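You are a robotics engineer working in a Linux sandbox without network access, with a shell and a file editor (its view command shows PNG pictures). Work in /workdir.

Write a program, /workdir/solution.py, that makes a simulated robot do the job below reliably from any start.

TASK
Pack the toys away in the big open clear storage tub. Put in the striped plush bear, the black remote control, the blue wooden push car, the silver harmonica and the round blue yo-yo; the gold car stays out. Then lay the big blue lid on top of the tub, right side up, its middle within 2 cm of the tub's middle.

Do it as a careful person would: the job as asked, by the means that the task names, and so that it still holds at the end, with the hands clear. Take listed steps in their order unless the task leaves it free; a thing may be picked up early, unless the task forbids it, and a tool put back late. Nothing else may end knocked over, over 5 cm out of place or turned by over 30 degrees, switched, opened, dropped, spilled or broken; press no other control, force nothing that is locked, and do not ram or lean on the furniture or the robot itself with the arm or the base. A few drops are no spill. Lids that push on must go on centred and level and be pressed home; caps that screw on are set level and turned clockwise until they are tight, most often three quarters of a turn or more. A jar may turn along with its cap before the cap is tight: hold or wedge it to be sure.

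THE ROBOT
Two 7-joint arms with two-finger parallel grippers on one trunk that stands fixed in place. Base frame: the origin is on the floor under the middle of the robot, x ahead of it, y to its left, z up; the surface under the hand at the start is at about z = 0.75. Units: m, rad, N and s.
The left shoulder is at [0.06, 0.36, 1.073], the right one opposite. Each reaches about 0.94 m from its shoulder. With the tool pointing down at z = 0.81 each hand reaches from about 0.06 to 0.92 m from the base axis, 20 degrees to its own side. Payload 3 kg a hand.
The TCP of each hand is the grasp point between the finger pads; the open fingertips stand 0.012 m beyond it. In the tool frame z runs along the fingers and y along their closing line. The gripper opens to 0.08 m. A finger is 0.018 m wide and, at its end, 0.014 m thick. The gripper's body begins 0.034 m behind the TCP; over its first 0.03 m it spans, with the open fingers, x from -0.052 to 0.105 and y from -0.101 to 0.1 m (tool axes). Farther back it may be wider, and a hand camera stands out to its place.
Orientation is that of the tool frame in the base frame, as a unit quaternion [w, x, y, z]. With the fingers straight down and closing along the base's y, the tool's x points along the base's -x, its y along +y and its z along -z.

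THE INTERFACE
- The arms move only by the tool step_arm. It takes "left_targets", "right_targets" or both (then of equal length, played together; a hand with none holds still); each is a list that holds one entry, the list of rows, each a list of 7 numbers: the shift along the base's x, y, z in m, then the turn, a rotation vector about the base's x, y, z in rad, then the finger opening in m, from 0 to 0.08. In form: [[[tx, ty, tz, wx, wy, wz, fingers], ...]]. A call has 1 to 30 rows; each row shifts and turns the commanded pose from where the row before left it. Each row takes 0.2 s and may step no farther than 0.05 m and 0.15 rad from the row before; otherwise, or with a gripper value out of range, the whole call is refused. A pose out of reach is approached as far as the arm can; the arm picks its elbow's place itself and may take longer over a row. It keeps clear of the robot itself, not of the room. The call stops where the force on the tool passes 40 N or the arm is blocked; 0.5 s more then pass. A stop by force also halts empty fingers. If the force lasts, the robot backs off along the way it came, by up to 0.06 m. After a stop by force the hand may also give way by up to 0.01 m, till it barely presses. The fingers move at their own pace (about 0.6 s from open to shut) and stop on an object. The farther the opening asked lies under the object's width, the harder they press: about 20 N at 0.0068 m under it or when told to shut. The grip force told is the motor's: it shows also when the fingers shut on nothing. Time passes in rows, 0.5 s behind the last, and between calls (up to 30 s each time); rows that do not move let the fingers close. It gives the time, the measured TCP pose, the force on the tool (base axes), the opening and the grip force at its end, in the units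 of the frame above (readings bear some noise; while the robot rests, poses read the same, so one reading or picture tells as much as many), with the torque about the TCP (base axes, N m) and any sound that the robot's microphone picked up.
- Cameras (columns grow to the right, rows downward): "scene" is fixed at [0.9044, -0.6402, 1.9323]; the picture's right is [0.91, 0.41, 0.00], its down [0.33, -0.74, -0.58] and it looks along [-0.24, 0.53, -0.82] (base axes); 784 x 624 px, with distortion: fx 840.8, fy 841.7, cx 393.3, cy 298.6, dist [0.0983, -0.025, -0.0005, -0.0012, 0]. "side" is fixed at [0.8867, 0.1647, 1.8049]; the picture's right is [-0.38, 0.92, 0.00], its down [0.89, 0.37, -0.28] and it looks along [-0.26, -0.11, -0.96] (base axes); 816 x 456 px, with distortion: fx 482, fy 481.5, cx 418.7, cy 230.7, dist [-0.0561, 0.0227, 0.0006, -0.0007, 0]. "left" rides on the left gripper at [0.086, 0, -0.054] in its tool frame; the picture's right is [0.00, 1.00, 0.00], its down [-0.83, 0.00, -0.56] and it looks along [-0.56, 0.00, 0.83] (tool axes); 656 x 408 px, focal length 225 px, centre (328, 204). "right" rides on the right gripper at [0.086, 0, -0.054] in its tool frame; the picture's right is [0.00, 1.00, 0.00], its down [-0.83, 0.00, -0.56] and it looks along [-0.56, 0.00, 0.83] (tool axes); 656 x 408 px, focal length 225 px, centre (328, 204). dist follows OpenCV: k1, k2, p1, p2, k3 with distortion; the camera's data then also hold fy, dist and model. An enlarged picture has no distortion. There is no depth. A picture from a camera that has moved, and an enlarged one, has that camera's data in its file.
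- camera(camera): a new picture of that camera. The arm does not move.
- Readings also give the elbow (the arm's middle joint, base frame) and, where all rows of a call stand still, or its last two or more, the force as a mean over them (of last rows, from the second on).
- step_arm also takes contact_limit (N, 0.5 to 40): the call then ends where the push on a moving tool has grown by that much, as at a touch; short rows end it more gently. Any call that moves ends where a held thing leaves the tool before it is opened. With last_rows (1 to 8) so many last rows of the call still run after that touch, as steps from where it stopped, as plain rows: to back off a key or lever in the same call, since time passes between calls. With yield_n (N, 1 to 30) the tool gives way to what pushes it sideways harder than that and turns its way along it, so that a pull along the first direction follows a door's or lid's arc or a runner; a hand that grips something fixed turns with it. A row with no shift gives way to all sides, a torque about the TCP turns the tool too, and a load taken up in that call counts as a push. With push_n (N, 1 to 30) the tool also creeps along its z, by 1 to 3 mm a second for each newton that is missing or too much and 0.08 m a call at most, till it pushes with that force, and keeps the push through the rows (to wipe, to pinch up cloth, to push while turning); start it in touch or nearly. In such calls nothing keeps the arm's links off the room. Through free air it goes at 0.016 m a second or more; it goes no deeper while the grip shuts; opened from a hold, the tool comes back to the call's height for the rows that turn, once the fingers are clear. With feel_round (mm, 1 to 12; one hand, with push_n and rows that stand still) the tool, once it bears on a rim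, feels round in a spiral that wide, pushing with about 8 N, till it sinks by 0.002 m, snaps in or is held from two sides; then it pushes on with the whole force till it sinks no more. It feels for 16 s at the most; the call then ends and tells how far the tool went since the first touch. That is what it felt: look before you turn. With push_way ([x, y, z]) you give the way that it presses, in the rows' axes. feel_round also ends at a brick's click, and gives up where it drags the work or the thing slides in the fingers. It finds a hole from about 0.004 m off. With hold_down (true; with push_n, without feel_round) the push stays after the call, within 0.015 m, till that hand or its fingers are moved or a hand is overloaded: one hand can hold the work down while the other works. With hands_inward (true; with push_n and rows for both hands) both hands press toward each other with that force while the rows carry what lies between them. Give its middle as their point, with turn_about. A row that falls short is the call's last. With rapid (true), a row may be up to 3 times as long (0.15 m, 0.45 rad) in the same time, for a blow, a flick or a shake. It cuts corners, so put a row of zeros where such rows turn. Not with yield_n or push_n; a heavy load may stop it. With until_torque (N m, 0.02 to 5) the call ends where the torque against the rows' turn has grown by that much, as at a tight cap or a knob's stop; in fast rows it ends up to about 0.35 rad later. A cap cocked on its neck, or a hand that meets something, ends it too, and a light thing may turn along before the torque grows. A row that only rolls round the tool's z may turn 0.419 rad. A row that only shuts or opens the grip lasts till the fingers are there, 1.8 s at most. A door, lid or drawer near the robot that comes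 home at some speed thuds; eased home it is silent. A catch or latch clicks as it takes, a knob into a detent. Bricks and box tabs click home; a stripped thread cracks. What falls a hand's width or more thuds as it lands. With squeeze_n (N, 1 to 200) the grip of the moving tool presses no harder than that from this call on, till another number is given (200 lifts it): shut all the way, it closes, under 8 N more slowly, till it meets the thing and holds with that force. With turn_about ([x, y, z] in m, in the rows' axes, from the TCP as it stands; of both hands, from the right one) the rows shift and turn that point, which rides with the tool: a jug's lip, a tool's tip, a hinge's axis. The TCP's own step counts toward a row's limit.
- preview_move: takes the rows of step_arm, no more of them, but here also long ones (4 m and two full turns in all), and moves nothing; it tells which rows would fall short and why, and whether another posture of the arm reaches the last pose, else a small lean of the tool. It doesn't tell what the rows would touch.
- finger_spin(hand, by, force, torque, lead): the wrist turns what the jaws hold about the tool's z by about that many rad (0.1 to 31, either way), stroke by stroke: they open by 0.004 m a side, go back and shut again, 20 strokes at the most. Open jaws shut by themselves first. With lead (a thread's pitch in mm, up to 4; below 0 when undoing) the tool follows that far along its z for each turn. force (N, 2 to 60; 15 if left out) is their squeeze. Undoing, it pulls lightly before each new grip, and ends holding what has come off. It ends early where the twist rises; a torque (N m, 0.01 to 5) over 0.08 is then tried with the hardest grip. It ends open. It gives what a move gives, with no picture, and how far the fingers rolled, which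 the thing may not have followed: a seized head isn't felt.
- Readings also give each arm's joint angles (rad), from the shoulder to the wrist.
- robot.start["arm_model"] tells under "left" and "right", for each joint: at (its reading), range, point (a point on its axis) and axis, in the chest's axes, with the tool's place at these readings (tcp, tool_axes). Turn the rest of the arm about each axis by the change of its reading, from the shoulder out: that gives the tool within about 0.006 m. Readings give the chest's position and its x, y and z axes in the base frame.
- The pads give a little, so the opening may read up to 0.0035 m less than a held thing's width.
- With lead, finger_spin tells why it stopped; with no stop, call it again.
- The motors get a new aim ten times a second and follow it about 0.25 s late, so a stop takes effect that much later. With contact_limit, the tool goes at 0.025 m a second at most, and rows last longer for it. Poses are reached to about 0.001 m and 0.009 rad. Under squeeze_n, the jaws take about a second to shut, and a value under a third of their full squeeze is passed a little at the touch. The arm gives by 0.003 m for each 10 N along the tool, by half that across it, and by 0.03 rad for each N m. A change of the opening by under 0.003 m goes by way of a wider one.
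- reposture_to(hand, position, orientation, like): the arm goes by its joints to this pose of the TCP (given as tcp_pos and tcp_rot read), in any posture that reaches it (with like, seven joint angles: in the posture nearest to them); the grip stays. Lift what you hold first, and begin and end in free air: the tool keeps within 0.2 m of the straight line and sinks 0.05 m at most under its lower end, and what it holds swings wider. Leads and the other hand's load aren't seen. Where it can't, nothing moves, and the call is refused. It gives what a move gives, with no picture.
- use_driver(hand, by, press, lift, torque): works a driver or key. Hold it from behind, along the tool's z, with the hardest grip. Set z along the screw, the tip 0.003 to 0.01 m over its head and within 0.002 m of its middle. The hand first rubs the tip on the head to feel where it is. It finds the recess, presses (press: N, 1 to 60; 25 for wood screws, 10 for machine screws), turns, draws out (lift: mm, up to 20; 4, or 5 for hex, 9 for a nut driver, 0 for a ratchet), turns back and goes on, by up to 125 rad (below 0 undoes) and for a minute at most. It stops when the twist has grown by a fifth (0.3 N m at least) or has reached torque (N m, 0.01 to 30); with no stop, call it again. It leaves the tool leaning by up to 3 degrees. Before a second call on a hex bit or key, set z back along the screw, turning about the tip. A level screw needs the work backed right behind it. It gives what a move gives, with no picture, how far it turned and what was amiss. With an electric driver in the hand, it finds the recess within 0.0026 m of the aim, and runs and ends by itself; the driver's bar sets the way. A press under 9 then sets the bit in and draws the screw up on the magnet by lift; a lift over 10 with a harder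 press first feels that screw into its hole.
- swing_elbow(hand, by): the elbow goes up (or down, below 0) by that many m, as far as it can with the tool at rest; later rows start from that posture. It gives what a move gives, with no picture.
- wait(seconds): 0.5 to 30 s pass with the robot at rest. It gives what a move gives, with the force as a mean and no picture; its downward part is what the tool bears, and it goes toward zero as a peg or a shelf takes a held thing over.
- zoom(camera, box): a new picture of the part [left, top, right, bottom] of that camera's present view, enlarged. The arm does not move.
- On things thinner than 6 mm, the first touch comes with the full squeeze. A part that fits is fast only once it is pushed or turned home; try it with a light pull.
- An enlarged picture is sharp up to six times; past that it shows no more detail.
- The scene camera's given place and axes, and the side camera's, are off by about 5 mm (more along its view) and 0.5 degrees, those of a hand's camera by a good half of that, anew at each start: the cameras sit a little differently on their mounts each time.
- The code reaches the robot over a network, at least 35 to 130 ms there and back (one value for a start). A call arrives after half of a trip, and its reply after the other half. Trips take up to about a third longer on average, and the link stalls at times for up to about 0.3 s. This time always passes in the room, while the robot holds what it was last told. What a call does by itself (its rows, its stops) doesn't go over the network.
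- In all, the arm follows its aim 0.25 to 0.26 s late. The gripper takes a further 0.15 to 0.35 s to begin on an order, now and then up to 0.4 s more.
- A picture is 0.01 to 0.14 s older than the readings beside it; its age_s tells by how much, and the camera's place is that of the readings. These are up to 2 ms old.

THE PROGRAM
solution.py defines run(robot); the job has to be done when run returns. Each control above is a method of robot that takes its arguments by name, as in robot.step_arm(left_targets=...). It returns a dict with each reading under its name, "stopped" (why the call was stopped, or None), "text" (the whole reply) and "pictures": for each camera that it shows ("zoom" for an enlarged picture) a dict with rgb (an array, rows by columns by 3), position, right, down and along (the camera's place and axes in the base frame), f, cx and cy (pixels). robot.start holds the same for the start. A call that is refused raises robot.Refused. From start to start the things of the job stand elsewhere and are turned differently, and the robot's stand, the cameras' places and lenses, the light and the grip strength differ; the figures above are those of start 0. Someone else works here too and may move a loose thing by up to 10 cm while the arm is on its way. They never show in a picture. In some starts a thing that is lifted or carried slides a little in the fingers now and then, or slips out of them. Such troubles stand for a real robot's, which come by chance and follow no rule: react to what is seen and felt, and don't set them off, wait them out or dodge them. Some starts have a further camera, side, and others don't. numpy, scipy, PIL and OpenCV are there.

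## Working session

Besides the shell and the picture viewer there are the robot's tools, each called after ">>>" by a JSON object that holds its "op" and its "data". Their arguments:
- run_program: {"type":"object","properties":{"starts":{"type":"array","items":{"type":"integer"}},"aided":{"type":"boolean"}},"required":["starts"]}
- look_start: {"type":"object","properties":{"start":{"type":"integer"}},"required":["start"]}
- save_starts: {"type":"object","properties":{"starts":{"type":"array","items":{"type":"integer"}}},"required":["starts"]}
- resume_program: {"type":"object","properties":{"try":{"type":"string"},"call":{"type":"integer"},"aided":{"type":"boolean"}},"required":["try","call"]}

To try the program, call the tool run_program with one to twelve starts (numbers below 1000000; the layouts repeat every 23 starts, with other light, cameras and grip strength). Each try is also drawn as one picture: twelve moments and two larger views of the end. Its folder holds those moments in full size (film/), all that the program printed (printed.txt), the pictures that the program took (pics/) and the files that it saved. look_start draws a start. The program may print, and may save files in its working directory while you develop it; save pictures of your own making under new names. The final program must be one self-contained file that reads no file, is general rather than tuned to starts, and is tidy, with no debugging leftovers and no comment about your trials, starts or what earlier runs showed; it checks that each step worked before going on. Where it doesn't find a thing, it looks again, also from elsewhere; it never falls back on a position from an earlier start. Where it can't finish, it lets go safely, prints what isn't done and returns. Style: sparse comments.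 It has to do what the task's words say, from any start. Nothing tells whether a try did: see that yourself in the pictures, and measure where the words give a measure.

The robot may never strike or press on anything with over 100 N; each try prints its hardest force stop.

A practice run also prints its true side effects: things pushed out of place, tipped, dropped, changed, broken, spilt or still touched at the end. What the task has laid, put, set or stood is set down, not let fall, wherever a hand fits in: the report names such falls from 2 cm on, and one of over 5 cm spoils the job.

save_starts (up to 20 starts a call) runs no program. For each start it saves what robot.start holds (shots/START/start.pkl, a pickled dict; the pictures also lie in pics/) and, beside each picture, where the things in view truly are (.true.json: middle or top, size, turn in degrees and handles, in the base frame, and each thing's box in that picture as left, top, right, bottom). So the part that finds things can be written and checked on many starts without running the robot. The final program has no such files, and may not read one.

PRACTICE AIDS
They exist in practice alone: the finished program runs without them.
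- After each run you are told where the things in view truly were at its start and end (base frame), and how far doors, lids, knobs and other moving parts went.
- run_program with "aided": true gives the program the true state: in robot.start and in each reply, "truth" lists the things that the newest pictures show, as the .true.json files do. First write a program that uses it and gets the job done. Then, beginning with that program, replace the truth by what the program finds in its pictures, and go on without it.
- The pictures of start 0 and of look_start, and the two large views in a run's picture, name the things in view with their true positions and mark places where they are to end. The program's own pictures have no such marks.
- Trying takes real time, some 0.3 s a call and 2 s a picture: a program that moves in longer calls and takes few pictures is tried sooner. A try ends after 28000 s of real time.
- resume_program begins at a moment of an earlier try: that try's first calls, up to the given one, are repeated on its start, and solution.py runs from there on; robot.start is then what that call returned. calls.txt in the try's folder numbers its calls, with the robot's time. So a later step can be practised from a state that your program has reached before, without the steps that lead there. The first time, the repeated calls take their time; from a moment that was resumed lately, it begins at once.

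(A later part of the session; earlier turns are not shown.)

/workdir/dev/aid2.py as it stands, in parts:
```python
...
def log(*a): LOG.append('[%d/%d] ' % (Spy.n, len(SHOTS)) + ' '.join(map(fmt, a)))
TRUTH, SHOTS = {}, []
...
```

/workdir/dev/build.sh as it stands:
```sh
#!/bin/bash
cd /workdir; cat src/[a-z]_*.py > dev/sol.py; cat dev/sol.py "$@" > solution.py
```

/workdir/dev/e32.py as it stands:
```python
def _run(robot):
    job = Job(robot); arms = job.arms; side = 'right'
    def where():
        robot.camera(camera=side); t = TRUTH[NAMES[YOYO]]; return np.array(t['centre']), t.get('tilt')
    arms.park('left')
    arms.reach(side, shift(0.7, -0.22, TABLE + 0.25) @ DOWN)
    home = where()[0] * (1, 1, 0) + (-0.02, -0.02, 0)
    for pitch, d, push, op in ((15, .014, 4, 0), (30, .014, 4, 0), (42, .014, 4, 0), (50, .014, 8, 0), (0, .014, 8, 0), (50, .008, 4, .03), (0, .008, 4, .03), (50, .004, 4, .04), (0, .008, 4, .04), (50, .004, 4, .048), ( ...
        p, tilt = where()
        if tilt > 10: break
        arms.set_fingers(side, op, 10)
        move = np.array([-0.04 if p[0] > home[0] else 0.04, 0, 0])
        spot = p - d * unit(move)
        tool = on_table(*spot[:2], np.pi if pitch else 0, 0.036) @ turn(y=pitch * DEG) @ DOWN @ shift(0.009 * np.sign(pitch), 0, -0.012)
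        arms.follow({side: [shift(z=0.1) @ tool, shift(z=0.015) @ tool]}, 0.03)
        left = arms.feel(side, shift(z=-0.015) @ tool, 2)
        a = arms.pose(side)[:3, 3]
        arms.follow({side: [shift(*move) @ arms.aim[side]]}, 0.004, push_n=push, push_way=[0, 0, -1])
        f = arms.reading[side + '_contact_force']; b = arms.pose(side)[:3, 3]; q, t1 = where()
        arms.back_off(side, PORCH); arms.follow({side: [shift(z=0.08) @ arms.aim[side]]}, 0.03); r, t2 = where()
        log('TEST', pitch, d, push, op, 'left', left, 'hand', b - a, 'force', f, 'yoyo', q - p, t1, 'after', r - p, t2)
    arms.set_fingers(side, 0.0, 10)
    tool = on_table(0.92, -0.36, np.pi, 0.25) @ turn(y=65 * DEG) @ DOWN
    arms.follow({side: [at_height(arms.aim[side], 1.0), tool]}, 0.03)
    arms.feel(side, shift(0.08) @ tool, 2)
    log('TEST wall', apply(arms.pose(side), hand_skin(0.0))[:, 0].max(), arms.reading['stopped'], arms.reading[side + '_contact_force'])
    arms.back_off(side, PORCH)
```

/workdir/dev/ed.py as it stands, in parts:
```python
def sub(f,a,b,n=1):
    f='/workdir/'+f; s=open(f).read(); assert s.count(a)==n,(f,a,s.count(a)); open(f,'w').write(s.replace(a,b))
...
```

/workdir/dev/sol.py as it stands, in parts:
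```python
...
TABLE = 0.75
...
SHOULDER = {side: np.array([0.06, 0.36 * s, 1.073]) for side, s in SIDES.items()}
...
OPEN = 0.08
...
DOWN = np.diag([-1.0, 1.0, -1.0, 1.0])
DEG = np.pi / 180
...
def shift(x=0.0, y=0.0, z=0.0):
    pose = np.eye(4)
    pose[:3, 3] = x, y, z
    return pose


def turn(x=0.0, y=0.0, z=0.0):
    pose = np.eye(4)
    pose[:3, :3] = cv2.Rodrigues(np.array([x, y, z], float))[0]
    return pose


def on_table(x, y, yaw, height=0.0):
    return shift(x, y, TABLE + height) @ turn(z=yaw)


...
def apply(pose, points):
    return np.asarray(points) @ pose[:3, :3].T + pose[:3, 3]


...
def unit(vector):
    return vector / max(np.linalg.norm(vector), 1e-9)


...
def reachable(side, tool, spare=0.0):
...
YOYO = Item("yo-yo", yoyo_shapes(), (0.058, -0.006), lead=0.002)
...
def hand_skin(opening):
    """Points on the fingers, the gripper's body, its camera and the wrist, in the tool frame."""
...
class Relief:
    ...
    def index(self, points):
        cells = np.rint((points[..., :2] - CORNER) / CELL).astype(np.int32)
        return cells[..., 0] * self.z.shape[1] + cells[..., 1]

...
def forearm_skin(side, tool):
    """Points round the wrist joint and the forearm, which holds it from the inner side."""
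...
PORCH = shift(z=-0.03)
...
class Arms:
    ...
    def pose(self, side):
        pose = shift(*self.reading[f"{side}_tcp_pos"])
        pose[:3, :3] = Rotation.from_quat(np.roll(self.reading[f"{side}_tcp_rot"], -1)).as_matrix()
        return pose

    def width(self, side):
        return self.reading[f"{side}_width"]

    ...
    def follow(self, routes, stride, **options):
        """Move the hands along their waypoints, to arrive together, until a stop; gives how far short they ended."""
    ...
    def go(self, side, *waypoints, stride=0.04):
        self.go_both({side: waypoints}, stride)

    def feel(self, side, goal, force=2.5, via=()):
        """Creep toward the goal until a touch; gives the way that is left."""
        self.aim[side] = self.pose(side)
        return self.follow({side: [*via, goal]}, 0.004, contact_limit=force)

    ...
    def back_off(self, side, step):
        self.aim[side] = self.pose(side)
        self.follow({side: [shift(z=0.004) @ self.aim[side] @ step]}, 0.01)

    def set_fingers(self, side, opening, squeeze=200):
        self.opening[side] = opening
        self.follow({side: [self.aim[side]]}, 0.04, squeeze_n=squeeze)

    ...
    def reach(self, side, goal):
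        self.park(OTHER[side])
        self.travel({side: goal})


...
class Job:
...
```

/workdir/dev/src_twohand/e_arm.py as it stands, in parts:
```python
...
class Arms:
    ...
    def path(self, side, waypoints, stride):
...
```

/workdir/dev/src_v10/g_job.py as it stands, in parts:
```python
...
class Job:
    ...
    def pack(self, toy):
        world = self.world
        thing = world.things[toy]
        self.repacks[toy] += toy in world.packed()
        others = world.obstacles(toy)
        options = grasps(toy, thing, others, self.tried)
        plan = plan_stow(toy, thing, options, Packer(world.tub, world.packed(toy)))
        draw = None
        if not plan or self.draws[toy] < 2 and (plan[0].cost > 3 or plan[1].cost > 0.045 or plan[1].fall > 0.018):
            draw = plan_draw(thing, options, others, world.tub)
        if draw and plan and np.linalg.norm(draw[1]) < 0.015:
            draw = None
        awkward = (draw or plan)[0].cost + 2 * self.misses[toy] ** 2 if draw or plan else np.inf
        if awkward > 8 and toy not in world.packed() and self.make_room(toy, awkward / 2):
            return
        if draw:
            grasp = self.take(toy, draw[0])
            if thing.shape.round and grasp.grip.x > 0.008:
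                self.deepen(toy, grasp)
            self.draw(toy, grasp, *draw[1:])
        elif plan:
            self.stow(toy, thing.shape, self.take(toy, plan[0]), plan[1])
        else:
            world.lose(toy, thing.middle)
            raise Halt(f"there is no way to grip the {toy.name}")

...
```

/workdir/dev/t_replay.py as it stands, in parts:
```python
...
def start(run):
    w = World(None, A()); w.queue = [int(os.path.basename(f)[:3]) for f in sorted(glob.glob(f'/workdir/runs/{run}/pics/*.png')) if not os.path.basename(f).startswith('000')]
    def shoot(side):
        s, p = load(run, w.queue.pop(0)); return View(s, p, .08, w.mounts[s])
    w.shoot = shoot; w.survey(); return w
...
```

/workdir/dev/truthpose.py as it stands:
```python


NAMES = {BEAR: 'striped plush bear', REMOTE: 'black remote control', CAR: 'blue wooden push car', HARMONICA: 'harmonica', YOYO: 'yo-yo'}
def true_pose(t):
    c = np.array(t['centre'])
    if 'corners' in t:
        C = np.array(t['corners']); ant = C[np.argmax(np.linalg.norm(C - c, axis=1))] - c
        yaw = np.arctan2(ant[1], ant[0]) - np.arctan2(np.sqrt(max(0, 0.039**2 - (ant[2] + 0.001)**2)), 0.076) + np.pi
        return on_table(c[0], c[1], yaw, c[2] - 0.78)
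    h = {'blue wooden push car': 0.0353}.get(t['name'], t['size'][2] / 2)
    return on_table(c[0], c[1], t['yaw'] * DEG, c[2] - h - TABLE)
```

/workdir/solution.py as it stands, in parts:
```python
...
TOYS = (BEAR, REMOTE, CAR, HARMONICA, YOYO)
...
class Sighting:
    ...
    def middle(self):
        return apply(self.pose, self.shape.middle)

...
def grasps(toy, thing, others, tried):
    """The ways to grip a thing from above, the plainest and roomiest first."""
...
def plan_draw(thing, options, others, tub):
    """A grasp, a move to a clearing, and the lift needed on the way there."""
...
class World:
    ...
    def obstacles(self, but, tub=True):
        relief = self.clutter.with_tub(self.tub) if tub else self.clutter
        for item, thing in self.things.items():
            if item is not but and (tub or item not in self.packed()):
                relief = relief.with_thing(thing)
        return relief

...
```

View /tmp/sheet.png

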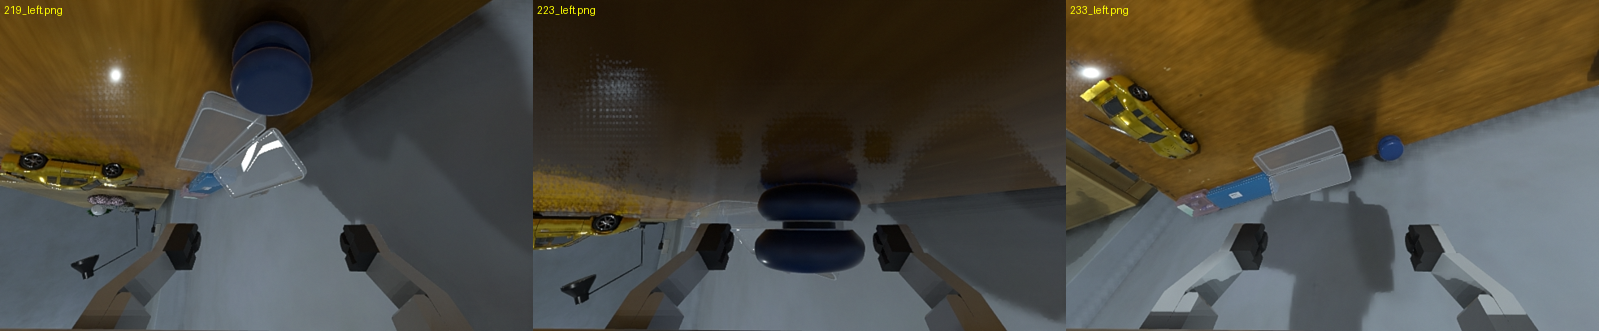

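>>> {"op": "resume_program", "data": {"try": "093_start443", "call": 187, "aided": true}}

```text
start 443: the program ran to its end; ended at 465 s after 19 calls; force stops 0; side effects: none; picture: runs/094_start443/film.png
truly, at the start (base frame, m): striped plush bear middle [0.601, -0.128, 0.78]; clear storage tub middle [0.47, 0.224, 0.804], turned -83.0 degrees; blue wooden push car middle [0.718, 0.311, 0.785], turned 81.0 degrees; black remote control middle [0.74, -0.226, 0.765], turned 79.0 degrees; yo-yo middle [0.867, 0.026, 0.768], turned -90.0 degrees; harmonica middle [0.713, 0.006, 0.76], turned 92.0 degrees; blue tub lid middle [0.337, -0.14, 0.757], turned -90.0 degrees; left car door middle [0.687, -0.348, 0.779], turned to 0.0 degrees (shut 0.0, open 60.0); rear axle middle [0.63, -0.382, 0.765], turned to -0.0 degrees (shut 0.0, open 360.0); gold toy car middle [0.682, -0.381, 0.781], turned -89.0 degrees; rear push car wheels middle [0.712, 0.273, 0.766], turned to 0.0 degrees (shut 0.0, open 360.0); right car door middle [0.688, -0.415, 0.779], turned to 0.0 degrees (shut 0.0, open 60.0); left front wheel middle [0.734, -0.344, 0.765], turned to 0.0 degrees (shut 0.0, open 360.0); front push car wheels middle [0.724, 0.348, 0.766], turned to 0.0 degrees (shut 0.0, open 360.0); battery middle [0.56, 0.435, 0.761], turned 3.0 degrees; battery middle [0.56, 0.47, 0.761], turned 0.0 degrees
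truly, at the end (base frame, m): striped plush bear middle [0.402, 0.211, 0.785]; clear storage tub middle [0.47, 0.224, 0.804], turned -83.0 degrees; blue wooden push car middle [0.523, 0.222, 0.789], turned -81.0 degrees; black remote control middle [0.476, 0.188, 0.769], turned 97.0 degrees; yo-yo middle [0.863, 0.015, 0.768], turned -83.0 degrees; harmonica middle [0.474, 0.185, 0.795], turned 97.0 degrees; blue tub lid middle [0.337, -0.14, 0.757], turned -90.0 degrees; clear pencil case lid middle [0.931, -0.136, 0.791], turned to 134.7 degrees (shut 0.0, open 110.0); clear pencil case middle [0.867, -0.136, 0.76], turned -90.0 degrees; small steel screwdriver middle [0.657, -0.485, 0.754], turned -149.0 degrees; front push car wheels middle [0.529, 0.184, 0.77], turned to 4.3 degrees (shut 0.0, open 360.0); right car door middle [0.688, -0.415, 0.779], turned to 0.0 degrees (shut 0.0, open 60.0); blue pencil case lid middle [0.923, -0.347, 0.776], turned to -0.0 degrees (shut 0.0, open 110.0); blue pencil case middle [0.924, -0.347, 0.759], turned -90.0 degrees; rear axle middle [0.63, -0.382, 0.765], turned to -0.0 degrees (shut 0.0, open 360.0); gold toy car middle [0.682, -0.381, 0.781], turned -89.0 degrees
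truly, parts that move: left car door turns from 0 (shut) to 60 (open) degrees: 0 at the start, 0 to 0 on the way, 0 at the end; rear axle turns from 0 (shut) to 360 (open) degrees: -0 at the start, -0 to -0 on the way, -0 at the end; rear push car wheels turns from 0 (shut) to 360 (open) degrees: 0 at the start, 0 to 4 on the way, 3.6 at the end; right car door turns from 0 (shut) to 60 (open) degrees: 0 at the start, 0 to 0 on the way, 0 at the end; left front wheel turns from 0 (shut) to 360 (open) degrees: 0 at the start, 0 to 0 on the way, 0 at the end; front push car wheels turns from 0 (shut) to 360 (open) degrees: 0 at the start, 0 to 4.3 on the way, 4.3 at the end; clear pencil case lid turns from 0 (shut) to 110 (open) degrees: 134.7 at the start, 134.7 to 134.7 on the way, 134.7 at the end; kitchen scale tare button slides from 0 (shut) to 2 (open) mm: -0 at the start, -0 to -0 on the way, -0 at the end
```

```bash
cd /workdir; dev/build.sh; grep "TEST\|STOP\|HALT" runs/094_start443/log.txt | tr -s ' ' | cut -c1-230
```

```text
[1/0] TEST [0.865 0.025 0.78 ] [-30. -22.] closing [ 0.802 0.598 -0.008] 0.053 26.700 [0.2, -0.5, 0.7] [0.865, 0.024, 0.768] 0 None
[3/0] TEST [0.864 0.025 0.792] [-30. -22.] closing [ 0.801 0.599 -0.007] 0.053 26.800 [0.7, -0.4, -0.8] [0.865, 0.024, 0.781] 0 None
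[5/0] TEST [0.865 0.025 0.804] [-30. -22.] closing [ 0.801 0.599 -0.005] 0.053 27.200 [0.0, 0.3, -0.4] [0.865, 0.024, 0.793] 0 None
[7/0] TEST [0.865 0.025 0.817] [-30. -22.] closing [ 0.801 0.599 -0.005] 0.055 0.000 [0.6, -0.3, 0.8] [0.881, 0.036, 0.777] 36 None
[8/0] STOP stopped in row 1 (left hand): the held thing left the tool; the commanded pose is now the measured one
[9/0] TEST [0.865 0.024 0.824] [-30. -22.] closing [ 0.801 0.599 -0.005] 0.000 19.200 [0.4, 0.6, -0.2] [0.863, 0.015, 0.768] 0 stopped in row 1 (left hand): the held thing left the tool; the commanded pose is now the measured one
[11/0] TEST [0.864 0.026 0.836] [-30. -22.] closing [ 0.801 0.599 -0.008] 0.000 18.900 [0.3, -0.3, -1.0] [0.863, 0.015, 0.768] 0 None
[13/0] TEST [0.865 0.026 0.847] [-30. -22.] closing [ 0.801 0.599 -0.008] 0.000 19.000 [0.1, 0.0, -0.9] [0.863, 0.015, 0.768] 0 None
[15/0] TEST [0.864 0.026 0.859] [-30. -22.] closing [ 0.801 0.599 -0.008] 0.000 19.300 [0.8, -0.4, -0.4] [0.863, 0.015, 0.768] 0 None
[17/0] TEST [0.864 0.025 0.871] [-30. -22.] closing [ 0.801 0.599 -0.008] 0.000 19.500 [-0.1, -0.1, 0.0] [0.863, 0.015, 0.768] 0 None
```

```bash
cd /workdir; cat > dev/e35.py <<'E'


def _run(robot):
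    job = Job(robot); arms = job.arms; side = 'left'
    def where():
        robot.camera(camera=side); t = TRUTH[NAMES[YOYO]]; return np.array(t['centre']), t.get('tilt')
    for pitch, z, sq in ((52, 0.029, 3), (58, 0.029, 3), (46, 0.029, 3)):
        p, tilt = where(); out = p[:2] - SHOULDER[side][:2]; yaw = np.arctan2(out[1], out[0])
        for x in np.arange(0, 0.04, 0.0005):
            tool = on_table(*p[:2], yaw + np.pi) @ shift(x, 0, z) @ turn(y=pitch * DEG) @ DOWN
            if reachable(side, tool, -0.002): break
        hand = apply(tool, hand_skin(0.079))
        log('TEST plan', pitch, 'x', x, 'dist', np.linalg.norm(out), 'low', hand[:, 2].min(), 'far', hand[:, 0].max(), 'forearm low', forearm_skin(side, tool)[:, 2].min())
        if x > 0.028: break
        arms.reach(side, shift(z=0.1) @ tool); arms.go(side, shift(z=0.06) @ tool)
        left = arms.feel(side, tool, 3.5)
        log('TEST at', left, 'short', unit(out) @ (p[:2] - arms.pose(side)[:2, 3]), arms.pose(side)[:3, 3], np.array(arms.reading['left_joint angles']), arms.reading['stopped'])
        arms.set_fingers(side, 0.0, sq); q, t1 = where(); log('TEST shut', arms.width(side), q - p, t1)
        arms.follow({side: [shift(*-0.02 * unit(out)) @ arms.aim[side]]}, 0.004); q, t1 = where(); log('TEST drawn', arms.width(side), q - p, t1)
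        arms.set_fingers(side, OPEN); arms.follow({side: [shift(z=0.1) @ arms.aim[side]]}, 0.02)
        if np.linalg.norm(q - p) > 0.012: break
E
dev/build.sh dev/truthpose.py dev/aid2.py dev/e35.py
```

```text
(no output)
```

>>> {"op": "resume_program", "data": {"try": "093_start443", "call": 198, "aided": true}}

```text
start 443: the program ran to its end; ended at 478 s after 1 calls; force stops 0; side effects: yoyo was dropped, not set down; yo-yo was let fall 8 cm into its place; picture: runs/095_start443/film.png
truly, at the start (base frame, m): striped plush bear middle [0.601, -0.128, 0.78]; clear storage tub middle [0.47, 0.224, 0.804], turned -83.0 degrees; blue wooden push car middle [0.718, 0.311, 0.785], turned 81.0 degrees; black remote control middle [0.74, -0.226, 0.765], turned 79.0 degrees; yo-yo middle [0.867, 0.026, 0.768], turned -90.0 degrees; harmonica middle [0.713, 0.006, 0.76], turned 92.0 degrees; blue tub lid middle [0.337, -0.14, 0.757], turned -90.0 degrees; left car door middle [0.687, -0.348, 0.779], turned to 0.0 degrees (shut 0.0, open 60.0); rear axle middle [0.63, -0.382, 0.765], turned to -0.0 degrees (shut 0.0, open 360.0); gold toy car middle [0.682, -0.381, 0.781], turned -89.0 degrees; rear push car wheels middle [0.712, 0.273, 0.766], turned to 0.0 degrees (shut 0.0, open 360.0); right car door middle [0.688, -0.415, 0.779], turned to 0.0 degrees (shut 0.0, open 60.0); left front wheel middle [0.734, -0.344, 0.765], turned to 0.0 degrees (shut 0.0, open 360.0); front push car wheels middle [0.724, 0.348, 0.766], turned to 0.0 degrees (shut 0.0, open 360.0); battery middle [0.56, 0.435, 0.761], turned 3.0 degrees; battery middle [0.56, 0.47, 0.761], turned 0.0 degrees
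truly, at the end (base frame, m): striped plush bear middle [0.403, 0.211, 0.785]; clear storage tub middle [0.471, 0.223, 0.804], turned -83.0 degrees; blue wooden push car middle [0.514, 0.255, 0.789], turned -79.0 degrees; black remote control middle [0.476, 0.188, 0.769], turned 96.0 degrees; yo-yo middle [0.531, 0.164, 0.781], turned -36.0 degrees; harmonica middle [0.474, 0.185, 0.795], turned 97.0 degrees; blue tub lid middle [0.337, -0.14, 0.757], turned -90.0 degrees; small steel screwdriver middle [0.657, -0.485, 0.754], turned -149.0 degrees; right car door middle [0.688, -0.415, 0.779], turned to 0.0 degrees (shut 0.0, open 60.0); rear axle middle [0.63, -0.382, 0.765], turned to -0.0 degrees (shut 0.0, open 360.0); clear pencil case lid middle [0.931, -0.136, 0.791], turned to 134.7 degrees (shut 0.0, open 110.0); gold toy car middle [0.682, -0.381, 0.781], turned -89.0 degrees; clear pencil case middle [0.867, -0.136, 0.76], turned -90.0 degrees; front push car wheels middle [0.521, 0.218, 0.77], turned to -115.5 degrees (shut 0.0, open 360.0); right front wheel middle [0.736, -0.417, 0.765], turned to 0.0 degrees (shut 0.0, open 360.0); left car door middle [0.687, -0.348, 0.779], turned to 0.0 degrees (shut 0.0, open 60.0)
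truly, parts that move: left car door turns from 0 (shut) to 60 (open) degrees: 0 at the start, 0 to 0 on the way, 0 at the end; rear axle turns from 0 (shut) to 360 (open) degrees: -0 at the start, -0 to -0 on the way, -0 at the end; rear push car wheels turns from 0 (shut) to 360 (open) degrees: 0 at the start, -118.9 to 3.6 on the way, -118.9 at the end; right car door turns from 0 (shut) to 60 (open) degrees: 0 at the start, 0 to 0 on the way, 0 at the end; left front wheel turns from 0 (shut) to 360 (open) degrees: 0 at the start, 0 to 0 on the way, 0 at the end; front push car wheels turns from 0 (shut) to 360 (open) degrees: 0 at the start, -115.5 to 4.3 on the way, -115.5 at the end; clear pencil case lid turns from 0 (shut) to 110 (open) degrees: 134.7 at the start, 134.7 to 134.7 on the way, 134.7 at the end; blue pencil case lid turns from 0 (shut) to 110 (open) degrees: -0 at the start, -0 to -0 on the way, -0 at the end
```

```bash
cd /workdir; dev/build.sh; grep "TEST\|STOP\|HALT" runs/095_start443/log.txt | tr -s ' ' | cut -c1-230
```

```text
[1/0] TEST plan 52 x 0.040 dist 0.510 low 0.764 far 0.529 forearm low 0.926
```

```bash
cd /workdir; cat > dev/e35.py <<'E'


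def _run(robot):
    job = Job(robot); arms = job.arms; side = 'left'; S = SHOULDER[side][:2]
    def where():
        robot.camera(camera=side); t = TRUTH[NAMES[YOYO]]; return np.array(t['centre']), t.get('tilt')
    arms.opening[side] = 0.0
    arms.follow({side: [shift(0, 0.04, 0.001) @ arms.aim[side]]}, 0.006); arms.set_fingers(side, OPEN); arms.follow({side: [shift(z=0.1) @ arms.aim[side]]}, 0.02)
    for dist, pitch, z, sq in ((0.916, 52, 0.029, 3), (0.919, 52, 0.029, 3), (0.919, 58, 0.029, 10), (0.922, 52, 0.029, 3), (0.925, 52, 0.029, 3)):
        p, tilt = where(); out = p[:2] - S; yaw = np.arctan2(out[1], out[0])
        if np.linalg.norm(out) < dist - 0.001:
            tool = on_table(*p[:2], yaw + np.pi) @ shift(0.055, 0, 0.026) @ turn(y=45 * DEG) @ DOWN
            arms.reach(side, shift(z=0.1) @ tool); arms.set_fingers(side, 0.0); arms.go(side, tool, stride=0.01)
            for k in range(4):
                need = dist - np.linalg.norm(where()[0][:2] - S)
                if need < 0.0008: break
                arms.follow({side: [shift(*unit(out) * (need + 0.008 * (k == 0))) @ arms.aim[side]]}, 0.003)
            arms.back_off(side, PORCH); arms.follow({side: [shift(z=0.1) @ arms.aim[side]]}, 0.02)
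        p, tilt = where(); out = p[:2] - S; yaw = np.arctan2(out[1], out[0])
        for x in np.arange(0, 0.04, 0.0005):
            tool = on_table(*p[:2], yaw + np.pi) @ shift(x, 0, z) @ turn(y=pitch * DEG) @ DOWN
            if reachable(side, tool, -0.002): break
        hand = apply(tool, hand_skin(0.079))
        log('TEST plan', pitch, 'x', x, p, 'dist', np.linalg.norm(out), 'low', hand[:, 2].min(), 'far', hand[:, 0].max(), 'forearm low', forearm_skin(side, tool)[:, 2].min())
        if x > 0.032: break
        arms.reach(side, shift(z=0.1) @ tool); arms.go(side, shift(z=0.06) @ tool)
        left = arms.feel(side, tool, 3.5)
        log('TEST at', left, 'short', unit(out) @ (p[:2] - arms.pose(side)[:2, 3]), arms.pose(side)[:3, 3], np.array(arms.reading['left_joint angles']), arms.reading['stopped'])
        arms.set_fingers(side, 0.0, sq); q, t1 = where(); log('TEST shut', arms.width(side), q - p, t1)
        arms.follow({side: [shift(*-0.02 * unit(out)) @ arms.aim[side]]}, 0.004); q, t1 = where(); log('TEST drawn', arms.width(side), q - p, t1)
        arms.set_fingers(side, OPEN); arms.follow({side: [shift(z=0.1) @ arms.aim[side]]}, 0.02)
E
dev/build.sh dev/truthpose.py dev/aid2.py dev/e35.py
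```

```text
(no output)
```

>>> {"op": "resume_program", "data": {"try": "093_start443", "call": 187, "aided": true}}

```text
start 443: the program crashed; ended at 478 s after 10 calls; force stops 0; side effects: toy tub is still touched; picture: runs/096_start443/film.png
truly, at the start (base frame, m): striped plush bear middle [0.601, -0.128, 0.78]; clear storage tub middle [0.47, 0.224, 0.804], turned -83.0 degrees; blue wooden push car middle [0.718, 0.311, 0.785], turned 81.0 degrees; black remote control middle [0.74, -0.226, 0.765], turned 79.0 degrees; yo-yo middle [0.867, 0.026, 0.768], turned -90.0 degrees; harmonica middle [0.713, 0.006, 0.76], turned 92.0 degrees; blue tub lid middle [0.337, -0.14, 0.757], turned -90.0 degrees; left car door middle [0.687, -0.348, 0.779], turned to 0.0 degrees (shut 0.0, open 60.0); rear axle middle [0.63, -0.382, 0.765], turned to -0.0 degrees (shut 0.0, open 360.0); gold toy car middle [0.682, -0.381, 0.781], turned -89.0 degrees; rear push car wheels middle [0.712, 0.273, 0.766], turned to 0.0 degrees (shut 0.0, open 360.0); right car door middle [0.688, -0.415, 0.779], turned to 0.0 degrees (shut 0.0, open 60.0); left front wheel middle [0.734, -0.344, 0.765], turned to 0.0 degrees (shut 0.0, open 360.0); front push car wheels middle [0.724, 0.348, 0.766], turned to 0.0 degrees (shut 0.0, open 360.0); battery middle [0.56, 0.435, 0.761], turned 3.0 degrees; battery middle [0.56, 0.47, 0.761], turned 0.0 degrees
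truly, at the end (base frame, m): striped plush bear middle [0.403, 0.207, 0.785]; clear storage tub middle [0.47, 0.222, 0.804], turned -81.0 degrees; blue wooden push car middle [0.523, 0.221, 0.789], turned -80.0 degrees; black remote control middle [0.477, 0.186, 0.769], turned 98.0 degrees; yo-yo middle [0.867, 0.063, 0.768], turned -90.0 degrees; harmonica middle [0.475, 0.183, 0.795], turned 99.0 degrees; blue tub lid middle [0.337, -0.14, 0.757], turned -90.0 degrees; clear pencil case middle [0.867, -0.136, 0.76], turned -90.0 degrees; clear pencil case lid middle [0.931, -0.136, 0.791], turned to 134.7 degrees (shut 0.0, open 110.0); front push car wheels middle [0.53, 0.184, 0.77], turned to 4.7 degrees (shut 0.0, open 360.0); rear push car wheels middle [0.516, 0.258, 0.77], turned to 3.9 degrees (shut 0.0, open 360.0); small steel screwdriver middle [0.657, -0.485, 0.754], turned -149.0 degrees; right car door middle [0.688, -0.415, 0.779], turned to 0.0 degrees (shut 0.0, open 60.0); rear axle middle [0.63, -0.382, 0.765], turned to -0.0 degrees (shut 0.0, open 360.0); gold toy car middle [0.682, -0.381, 0.781], turned -89.0 degrees; kitchen scale tare button middle [0.729, 0.47, 0.769], slid to -0.0 (shut 0.0, open 0.002)
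truly, parts that move: left car door turns from 0 (shut) to 60 (open) degrees: 0 at the start, 0 to 0 on the way, 0 at the end; rear axle turns from 0 (shut) to 360 (open) degrees: -0 at the start, -0 to -0 on the way, -0 at the end; rear push car wheels turns from 0 (shut) to 360 (open) degrees: 0 at the start, 0 to 3.9 on the way, 3.9 at the end; right car door turns from 0 (shut) to 60 (open) degrees: 0 at the start, 0 to 0 on the way, 0 at the end; left front wheel turns from 0 (shut) to 360 (open) degrees: 0 at the start, 0 to 0 on the way, 0 at the end; front push car wheels turns from 0 (shut) to 360 (open) degrees: 0 at the start, 0 to 4.7 on the way, 4.7 at the end; clear pencil case lid turns from 0 (shut) to 110 (open) degrees: 134.7 at the start, 134.7 to 134.7 on the way, 134.7 at the end; blue pencil case lid turns from 0 (shut) to 110 (open) degrees: -0 at the start, -0 to -0 on the way, -0 at the end
Traceback (most recent call last):
  File "solution.py", line 2049, in run
    try: _run(Spy(robot))
         ~~~~^^^^^^^^^^^^
  File "solution.py", line 2065, in _run
    arms.reach(side, shift(z=0.1) @ tool); arms.set_fingers(side, 0.0); arms.go(side, tool, stride=0.01)
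                                                                        ~~~~~~~^^^^^^^^^^^^^^^^^^^^^^^^^
  File "solution.py", line 1351, in go
    self.go_both({side: waypoints}, stride)
    ~~~~~~~~~~~~^^^^^^^^^^^^^^^^^^^^^^^^^^^
  File "solution.py", line 1348, in go_both
    raise Halt(self.reading["stopped"] or "the arm fell short")
<run_path>.Halt: stopped in row 8 (left hand): the arm was blocked (forearm on something outside); the commanded pose is now the measured one
```

```bash
cd /workdir; dev/build.sh; grep "TEST\|STOP\|HALT\|tub moved" runs/096_start443/log.txt | tr -s ' ' | cut -c1-200
```

```text
[10/0] STOP stopped in row 8 (left hand): the arm was blocked (forearm on something outside); the commanded pose is now the measured one
[10/0] HALT stopped in row 8 (left hand): the arm was blocked (forearm on something outside); the commanded pose
```

```bash
cd /workdir; python3 - <<'E'
s=open('dev/e35.py').read()
s=s.replace("side = 'left'","side = 'right'").replace("left_joint","right_joint")
a=s.index("    arms.opening[side] = 0.0"); b=s.index("    for dist")
s=s[:a]+'''    arms.reach(side, shift(0.7, -0.22, TABLE + 0.25) @ DOWN); p, tilt = where()
    tool = on_table(*p[:2], 0.3 + np.pi, 0.029) @ turn(y=30 * DEG) @ DOWN
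    arms.reach(side, shift(z=0.1) @ tool); arms.go(side, tool, stride=0.01); arms.set_fingers(side, 0.0)
    for xy in ((0.78, -0.1), (0.86, -0.075)): arms.go(side, shift(*(xy - p[:2]), 0.001) @ tool, stride=0.01)
    arms.set_fingers(side, OPEN); arms.follow({side: [shift(z=0.1) @ arms.aim[side]]}, 0.02)
'''+s[b:]
open('dev/e35.py','w').write(s)
E
dev/build.sh dev/truthpose.py dev/aid2.py dev/e35.py
```

```text
(no output)
```

>>> {"op": "resume_program", "data": {"try": "088_start436", "call": 166, "aided": true}}

```text
start 436: the program crashed; ended at 470 s after 19 calls; force stops 0; side effects: clear case was pushed out of place; picture: runs/097_start436/film.png
truly, at the start (base frame, m): striped plush bear middle [0.543, -0.238, 0.78]; clear storage tub middle [0.482, 0.014, 0.804], turned -86.0 degrees; blue wooden push car middle [0.639, 0.301, 0.785], turned 84.0 degrees; black remote control middle [0.703, -0.382, 0.765], turned -25.0 degrees; yo-yo middle [0.918, -0.113, 0.768], turned 62.0 degrees; harmonica middle [0.772, -0.024, 0.76], turned -100.0 degrees; blue tub lid middle [0.317, -0.29, 0.757], turned -90.0 degrees; battery middle [0.56, 0.285, 0.761], turned 3.0 degrees; rear push car wheels middle [0.635, 0.263, 0.766], turned to 0.0 degrees (shut 0.0, open 360.0); battery middle [0.56, 0.32, 0.761], turned 0.0 degrees; orange forward key middle [0.667, -0.383, 0.767], slid to -0.0 (shut 0.0, open 0.002); white battery tray middle [0.56, 0.32, 0.757], turned -90.0 degrees; battery middle [0.56, 0.355, 0.761], turned -3.0 degrees; front push car wheels middle [0.643, 0.339, 0.766], turned to 0.0 degrees (shut 0.0, open 360.0); left car door middle [0.667, -0.497, 0.779], turned to 0.0 degrees (shut 0.0, open 60.0); black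 reverse key middle [0.696, -0.394, 0.766], slid to -0.0 (shut 0.0, open 0.002)
truly, at the end (base frame, m): striped plush bear middle [0.475, -0.039, 0.786]; clear storage tub middle [0.473, 0.025, 0.804], turned -87.0 degrees; blue wooden push car middle [0.489, 0.077, 0.789], turned 179.0 degrees; black remote control middle [0.438, 0.031, 0.769], turned 5.0 degrees; yo-yo middle [0.859, -0.076, 0.768], turned 49.0 degrees; harmonica middle [0.441, 0.008, 0.791], turned 5.0 degrees; blue tub lid middle [0.317, -0.29, 0.757], turned -90.0 degrees; clear pencil case middle [0.872, -0.287, 0.772], turned -90.0 degrees; clear pencil case lid middle [0.944, -0.288, 0.774], turned to 140.3 degrees (shut 0.0, open 110.0); sponge middle [0.55, 0.495, 0.766]; plastic cup middle [0.675, 0.52, 0.8], turned -90.0 degrees; rear push car wheels middle [0.527, 0.076, 0.77], turned to -87.4 degrees (shut 0.0, open 360.0); surface spray bottle trigger middle [0.844, 0.52, 0.93], turned to -0.0 degrees (shut 0.0, open 20.0); microfibre cloth middle [0.501, 0.809, 0.743], its own corners [[0.346, 0.968, 0.744], [0.343, 0.665, 0.744], [0.647, 0.657, 0.743], [0.649, 0.959, 0.746]], 100% lying open; gift box lid middle [0.81, 0.72, 0.837], turned -84.0 degrees; front push car wheels middle [0.451, 0.077, 0.77], turned to -57.4 degrees (shut 0.0, open 360.0)
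truly, parts that move: rear push car wheels turns from 0 (shut) to 360 (open) degrees: 0 at the start, -87.4 to 2.4 on the way, -87.4 at the end; orange forward key slides from 0 (shut) to 2 (open) mm: -0 at the start, -0 to -0 on the way, -0 at the end; front push car wheels turns from 0 (shut) to 360 (open) degrees: 0 at the start, -57.4 to 0 on the way, -57.4 at the end; left car door turns from 0 (shut) to 60 (open) degrees: 0 at the start, 0 to 0 on the way, 0 at the end; black reverse key slides from 0 (shut) to 2 (open) mm: -0 at the start, -0 to -0 on the way, -0 at the end; rear axle turns from 0 (shut) to 360 (open) degrees: -0 at the start, -0 to -0 on the way, -0 at the end; right car door turns from 0 (shut) to 60 (open) degrees: 0 at the start, 0 to 0 on the way, 0 at the end; surface spray bottle trigger turns from 0 (shut) to 20 (open) degrees: -0 at the start, -0 to -0 on the way, -0 at the end
Traceback (most recent call last):
  File "solution.py", line 2049, in run
    try: _run(Spy(robot))
         ~~~~^^^^^^^^^^^^
  File "solution.py", line 2068, in _run
    arms.reach(side, shift(z=0.1) @ tool); arms.set_fingers(side, 0.0); arms.go(side, tool, stride=0.01)
                                                                        ~~~~~~~^^^^^^^^^^^^^^^^^^^^^^^^^
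  File "solution.py", line 1351, in go
    self.go_both({side: waypoints}, stride)
    ~~~~~~~~~~~~^^^^^^^^^^^^^^^^^^^^^^^^^^^
  File "solution.py", line 1348, in go_both
    raise Halt(self.reading["stopped"] or "the arm fell short")
<run_path>.Halt: stopped in row 10 (right hand): the arm was blocked (forearm on something outside); the commanded pose is now the measured one
```

```bash
cd /workdir; dev/build.sh; grep "TEST\|STOP\|HALT\|tub moved" runs/097_start436/log.txt | tr -s ' ' | cut -c1-200
```

```text
[19/0] t 470 clear storage tub moved [-0.009 0.011 0. ] tilt 0
[19/0] STOP stopped in row 10 (right hand): the arm was blocked (forearm on something outside); the commanded pose is now the measured one
[19/0] HALT stopped in row 10 (right hand): the arm was blocked (forearm on something outside); the commanded po
```

```bash
cd /workdir; cat > dev/e35.py <<'E'


def _run(robot):
    job = Job(robot); arms = job.arms; side = 'right'
    def where():
        robot.camera(camera=side); t = TRUTH[NAMES[YOYO]]; return np.array(t['centre']), t.get('tilt')
    arms.reach(side, shift(0.7, -0.22, TABLE + 0.25) @ DOWN); home = where()[0]
    for x, pitch, z, sq in ((0.02, 50, 0.029, 10), (0.022, 50, 0.029, 10), (0.022, 50, 0.029, 3), (0.024, 50, 0.029, 3), (0.026, 50, 0.029, 3), (0.024, 56, 0.027, 3), (0.024, 50, 0.025, 3)):
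        p, tilt = where()
        if abs(p[0] - home[0]) > 0.035: break
        tool = on_table(*p[:2], np.pi) @ shift(x, 0, z) @ turn(y=pitch * DEG) @ DOWN
        arms.reach(side, shift(z=0.1) @ tool); arms.go(side, shift(z=0.03) @ tool, stride=0.02)
        left = arms.feel(side, tool, 3.5); short = p[0] - arms.pose(side)[0, 3]
        arms.set_fingers(side, 0.0, sq); q, t1 = where(); w = arms.width(side)
        arms.follow({side: [shift(-0.02) @ arms.aim[side]]}, 0.004); r, t1 = where(); log('TEST', x, pitch, z, sq, 'short', short, 'shut', w, q - p, 'drawn', arms.width(side), r - p, t1)
        arms.set_fingers(side, OPEN)
        tool = on_table(*r[:2], np.pi) @ shift(0, 0, 0.029) @ turn(y=46 * DEG) @ DOWN
        arms.go(side, tool, stride=0.01); arms.set_fingers(side, 0.0); arms.go(side, shift(*(home - r)[:2]) @ tool, stride=0.01)
        arms.set_fingers(side, OPEN); arms.follow({side: [shift(z=0.1) @ arms.aim[side]]}, 0.02)
E
dev/build.sh dev/truthpose.py dev/aid2.py dev/e35.py
```

```text
(no output)
```

>>> {"op": "resume_program", "data": {"try": "088_start436", "call": 166, "aided": true}}

```text
start 436: the program ran to its end; ended at 642 s after 104 calls; force stops 0; side effects: clear case was pushed out of place; picture: runs/098_start436/film.png
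truly, at the start (base frame, m): striped plush bear middle [0.543, -0.238, 0.78]; clear storage tub middle [0.482, 0.014, 0.804], turned -86.0 degrees; blue wooden push car middle [0.639, 0.301, 0.785], turned 84.0 degrees; black remote control middle [0.703, -0.382, 0.765], turned -25.0 degrees; yo-yo middle [0.918, -0.113, 0.768], turned 62.0 degrees; harmonica middle [0.772, -0.024, 0.76], turned -100.0 degrees; blue tub lid middle [0.317, -0.29, 0.757], turned -90.0 degrees; battery middle [0.56, 0.285, 0.761], turned 3.0 degrees; rear push car wheels middle [0.635, 0.263, 0.766], turned to 0.0 degrees (shut 0.0, open 360.0); battery middle [0.56, 0.32, 0.761], turned 0.0 degrees; orange forward key middle [0.667, -0.383, 0.767], slid to -0.0 (shut 0.0, open 0.002); white battery tray middle [0.56, 0.32, 0.757], turned -90.0 degrees; battery middle [0.56, 0.355, 0.761], turned -3.0 degrees; front push car wheels middle [0.643, 0.339, 0.766], turned to 0.0 degrees (shut 0.0, open 360.0); left car door middle [0.667, -0.497, 0.779], turned to 0.0 degrees (shut 0.0, open 60.0); black reverse key middle [0.696, -0.394, 0.766], slid to -0.0 (shut 0.0, open 0.002)
truly, at the end (base frame, m): striped plush bear middle [0.492, -0.053, 0.786]; clear storage tub middle [0.482, 0.014, 0.804], turned -86.0 degrees; blue wooden push car middle [0.47, 0.065, 0.789], turned -176.0 degrees; black remote control middle [0.446, 0.016, 0.769], turned 4.0 degrees; yo-yo middle [0.748, -0.221, 0.768], turned 61.0 degrees; harmonica middle [0.444, 0.009, 0.795], turned 4.0 degrees; blue tub lid middle [0.317, -0.29, 0.757], turned -90.0 degrees; clear pencil case middle [0.872, -0.287, 0.772], turned -90.0 degrees; clear pencil case lid middle [0.944, -0.288, 0.774], turned to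 140.4 degrees (shut 0.0, open 110.0); left front wheel middle [0.714, -0.494, 0.765], turned to 0.0 degrees (shut 0.0, open 360.0); left car door middle [0.667, -0.497, 0.779], turned to 0.0 degrees (shut 0.0, open 60.0); sponge middle [0.55, 0.495, 0.766]; plastic cup middle [0.675, 0.52, 0.8], turned -90.0 degrees; gold toy car middle [0.662, -0.531, 0.781], turned -89.0 degrees; blue pencil case lid middle [0.923, -0.497, 0.776], turned to -0.0 degrees (shut 0.0, open 110.0); blue pencil case middle [0.924, -0.497, 0.759], turned -90.0 degrees
truly, parts that move: rear push car wheels turns from 0 (shut) to 360 (open) degrees: 0 at the start, 0 to 2.4 on the way, 2.4 at the end; orange forward key slides from 0 (shut) to 2 (open) mm: -0 at the start, -0 to -0 on the way, -0 at the end; front push car wheels turns from 0 (shut) to 360 (open) degrees: 0 at the start, -3.4 to 0 on the way, -3.4 at the end; left car door turns from 0 (shut) to 60 (open) degrees: 0 at the start, 0 to 0 on the way, 0 at the end; black reverse key slides from 0 (shut) to 2 (open) mm: -0 at the start, -0 to -0 on the way, -0 at the end; rear axle turns from 0 (shut) to 360 (open) degrees: -0 at the start, -0 to -0 on the way, -0 at the end; right car door turns from 0 (shut) to 60 (open) degrees: 0 at the start, 0 to 0 on the way, 0 at the end; surface spray bottle trigger turns from 0 (shut) to 20 (open) degrees: -0 at the start, -0 to -0 on the way, -0 at the end
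```

```bash
cd /workdir; dev/build.sh; grep "TEST\|STOP\|HALT\|tub moved" runs/098_start436/log.txt | tr -s ' ' | cut -c1-200
```

```text
[14/0] TEST 0.020 50 0.029 10 short 0.020 shut 0.000 [0.022 0.001 0. ] drawn 0.000 [0.022 0.001 0. ] 0
[28/0] TEST 0.022 50 0.029 10 short 0.022 shut 0.000 [0.02 0.001 0. ] drawn 0.000 [0.02 0.001 0. ] 0
[42/0] TEST 0.022 50 0.029 3 short 0.023 shut 0.000 [0.021 0.001 0. ] drawn 0.000 [0.021 0.001 0. ] 0
[56/0] TEST 0.024 50 0.029 3 short 0.024 shut 0.000 [0.018 0. 0. ] drawn 0.000 [0.018 0. 0. ] 0
[70/0] TEST 0.026 50 0.029 3 short 0.026 shut 0.000 [0.016 0. 0. ] drawn 0.000 [0.016 0. 0. ] 0
[84/0] TEST 0.024 56 0.027 3 short 0.024 shut 0.039 [ 0.006 -0.001 0.002] drawn 0.001 [ 0.012 -0.001 0. ] 0
[98/0] TEST 0.024 50 0.025 3 short 0.024 shut 0.009 [0.016 0.001 0. ] drawn 0.001 [0.016 0.002 0. ] 0
```

```bash
cd /workdir/dev; python3 - <<'E'
from ed import *
sub('src/g_job.py', '''        draw = None
        if not plan or self.draws[toy] < 2 and (plan[0].cost > 3 or''', '''        # What can roll out of reach is not lifted at arm's length.
        far = toy is YOYO and min(np.linalg.norm((thing.middle - joint)[:2]) for joint in SHOULDER.values()) > 0.83
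        draw = None
        if not plan or self.draws[toy] < 2 and (far or plan[0].cost > 3 or''')
E
./build.sh; awk 'length>125' ../solution.py | wc -l; awk '{ if (length>m) m=length } END {print m}' ../solution.py; cat > t_far.py <<'E'
from t_replay import *
runs = sorted(os.path.basename(d) for p in ('084','088') for d in glob.glob(f'/workdir/runs/{p}_start*'))
for run in runs[int(sys.argv[1])::2]:
    w = start(run)
    for toy in TOYS[:4]: w.things.pop(toy)
    t = w.things[YOYO]; dist = min(np.linalg.norm((t.middle - j)[:2]) for j in SHOULDER.values())
    if dist < .81: continue
    o = w.obstacles(YOYO); G = grasps(YOYO, t, o, []); d = plan_draw(t, G, o, w.tub)
    print(int(run[-3:]) % 23, '%.3f' % dist, t.middle[:2], 'tub', w.tub[:2, 3], 'best %.1f' % G[0].cost, d and (d[0].side, 'c%.1f x%.4f' % (d[0].cost, d[0].grip.x), (t.middle + d[1])[:2].round(2).tolist(), round(float(d[2]), 3)), flush=True)
E
(python3 t_far.py 0 > /tmp/o0 & python3 t_far.py 1 > /tmp/o1; wait); sort -n /tmp/o0 /tmp/o1
```

```text
6
130
1 0.864 [0.903 0.171] tub [0.524 0.132] best 1.9 ('left', 'c1.9 x0.0000', [0.82, 0.21], 0.002)
3 0.883 [0.881 0.033] tub [0.567 0.218] best 3.3 ('left', 'c3.3 x0.0000', [0.77, -0.07], 0.016)
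6 0.875 [0.868 0.025] tub [0.47  0.224] best 3.6 ('left', 'c3.6 x0.0000', [0.8, 0.15], 0.002)
7 0.857 [0.885 0.127] tub [0.57  0.151] best 1.5 ('left', 'c1.5 x0.0000', [0.82, 0.21], 0.002)
8 0.850 [0.863 0.082] tub [0.49  0.226] best 1.5 ('left', 'c1.5 x0.0000', [0.79, 0.1], 0.002)
15 0.871 [ 0.87 -0.04] tub [0.528 0.23 ] best 1.9 ('right', 'c1.9 x0.0000', [0.78, -0.08], 0.002)
16 0.899 [0.897 0.031] tub [0.555 0.192] best 9.9 ('left', 'c10.4 x0.0160', [0.8, 0.13], 0.031)
17 0.854 [0.88 0.12] tub [0.489 0.077] best 1.5 ('left', 'c1.5 x0.0000', [0.8, 0.13], 0.002)
19 0.867 [ 0.855 -0.014] tub [0.454 0.13 ] best 2.4 ('left', 'c2.4 x0.0000', [0.81, 0.17], 0.002)
20 0.846 [0.875 0.131] tub [0.486 0.186] best 1.5 ('left', 'c1.5 x0.0000', [0.8, 0.13], 0.002)
21 0.887 [ 0.874 -0.006] tub [0.543 0.144] best 6.2 ('right', 'c6.2 x0.0060', [0.77, -0.05], 0.019)
22 0.895 [ 0.921 -0.114] tub [0.482 0.014] best 14.5 ('right', 'c14.5 x0.0160', [0.76, -0.21], 0.053)
```

```bash
cd /workdir; dev/build.sh; cp solution.py dev/v11.py; rm -rf dev/src_v11; cp -r src dev/src_v11; md5sum solution.py
```

```text
fb007bf0d5847f6943af778cf25cf903  solution.py
```

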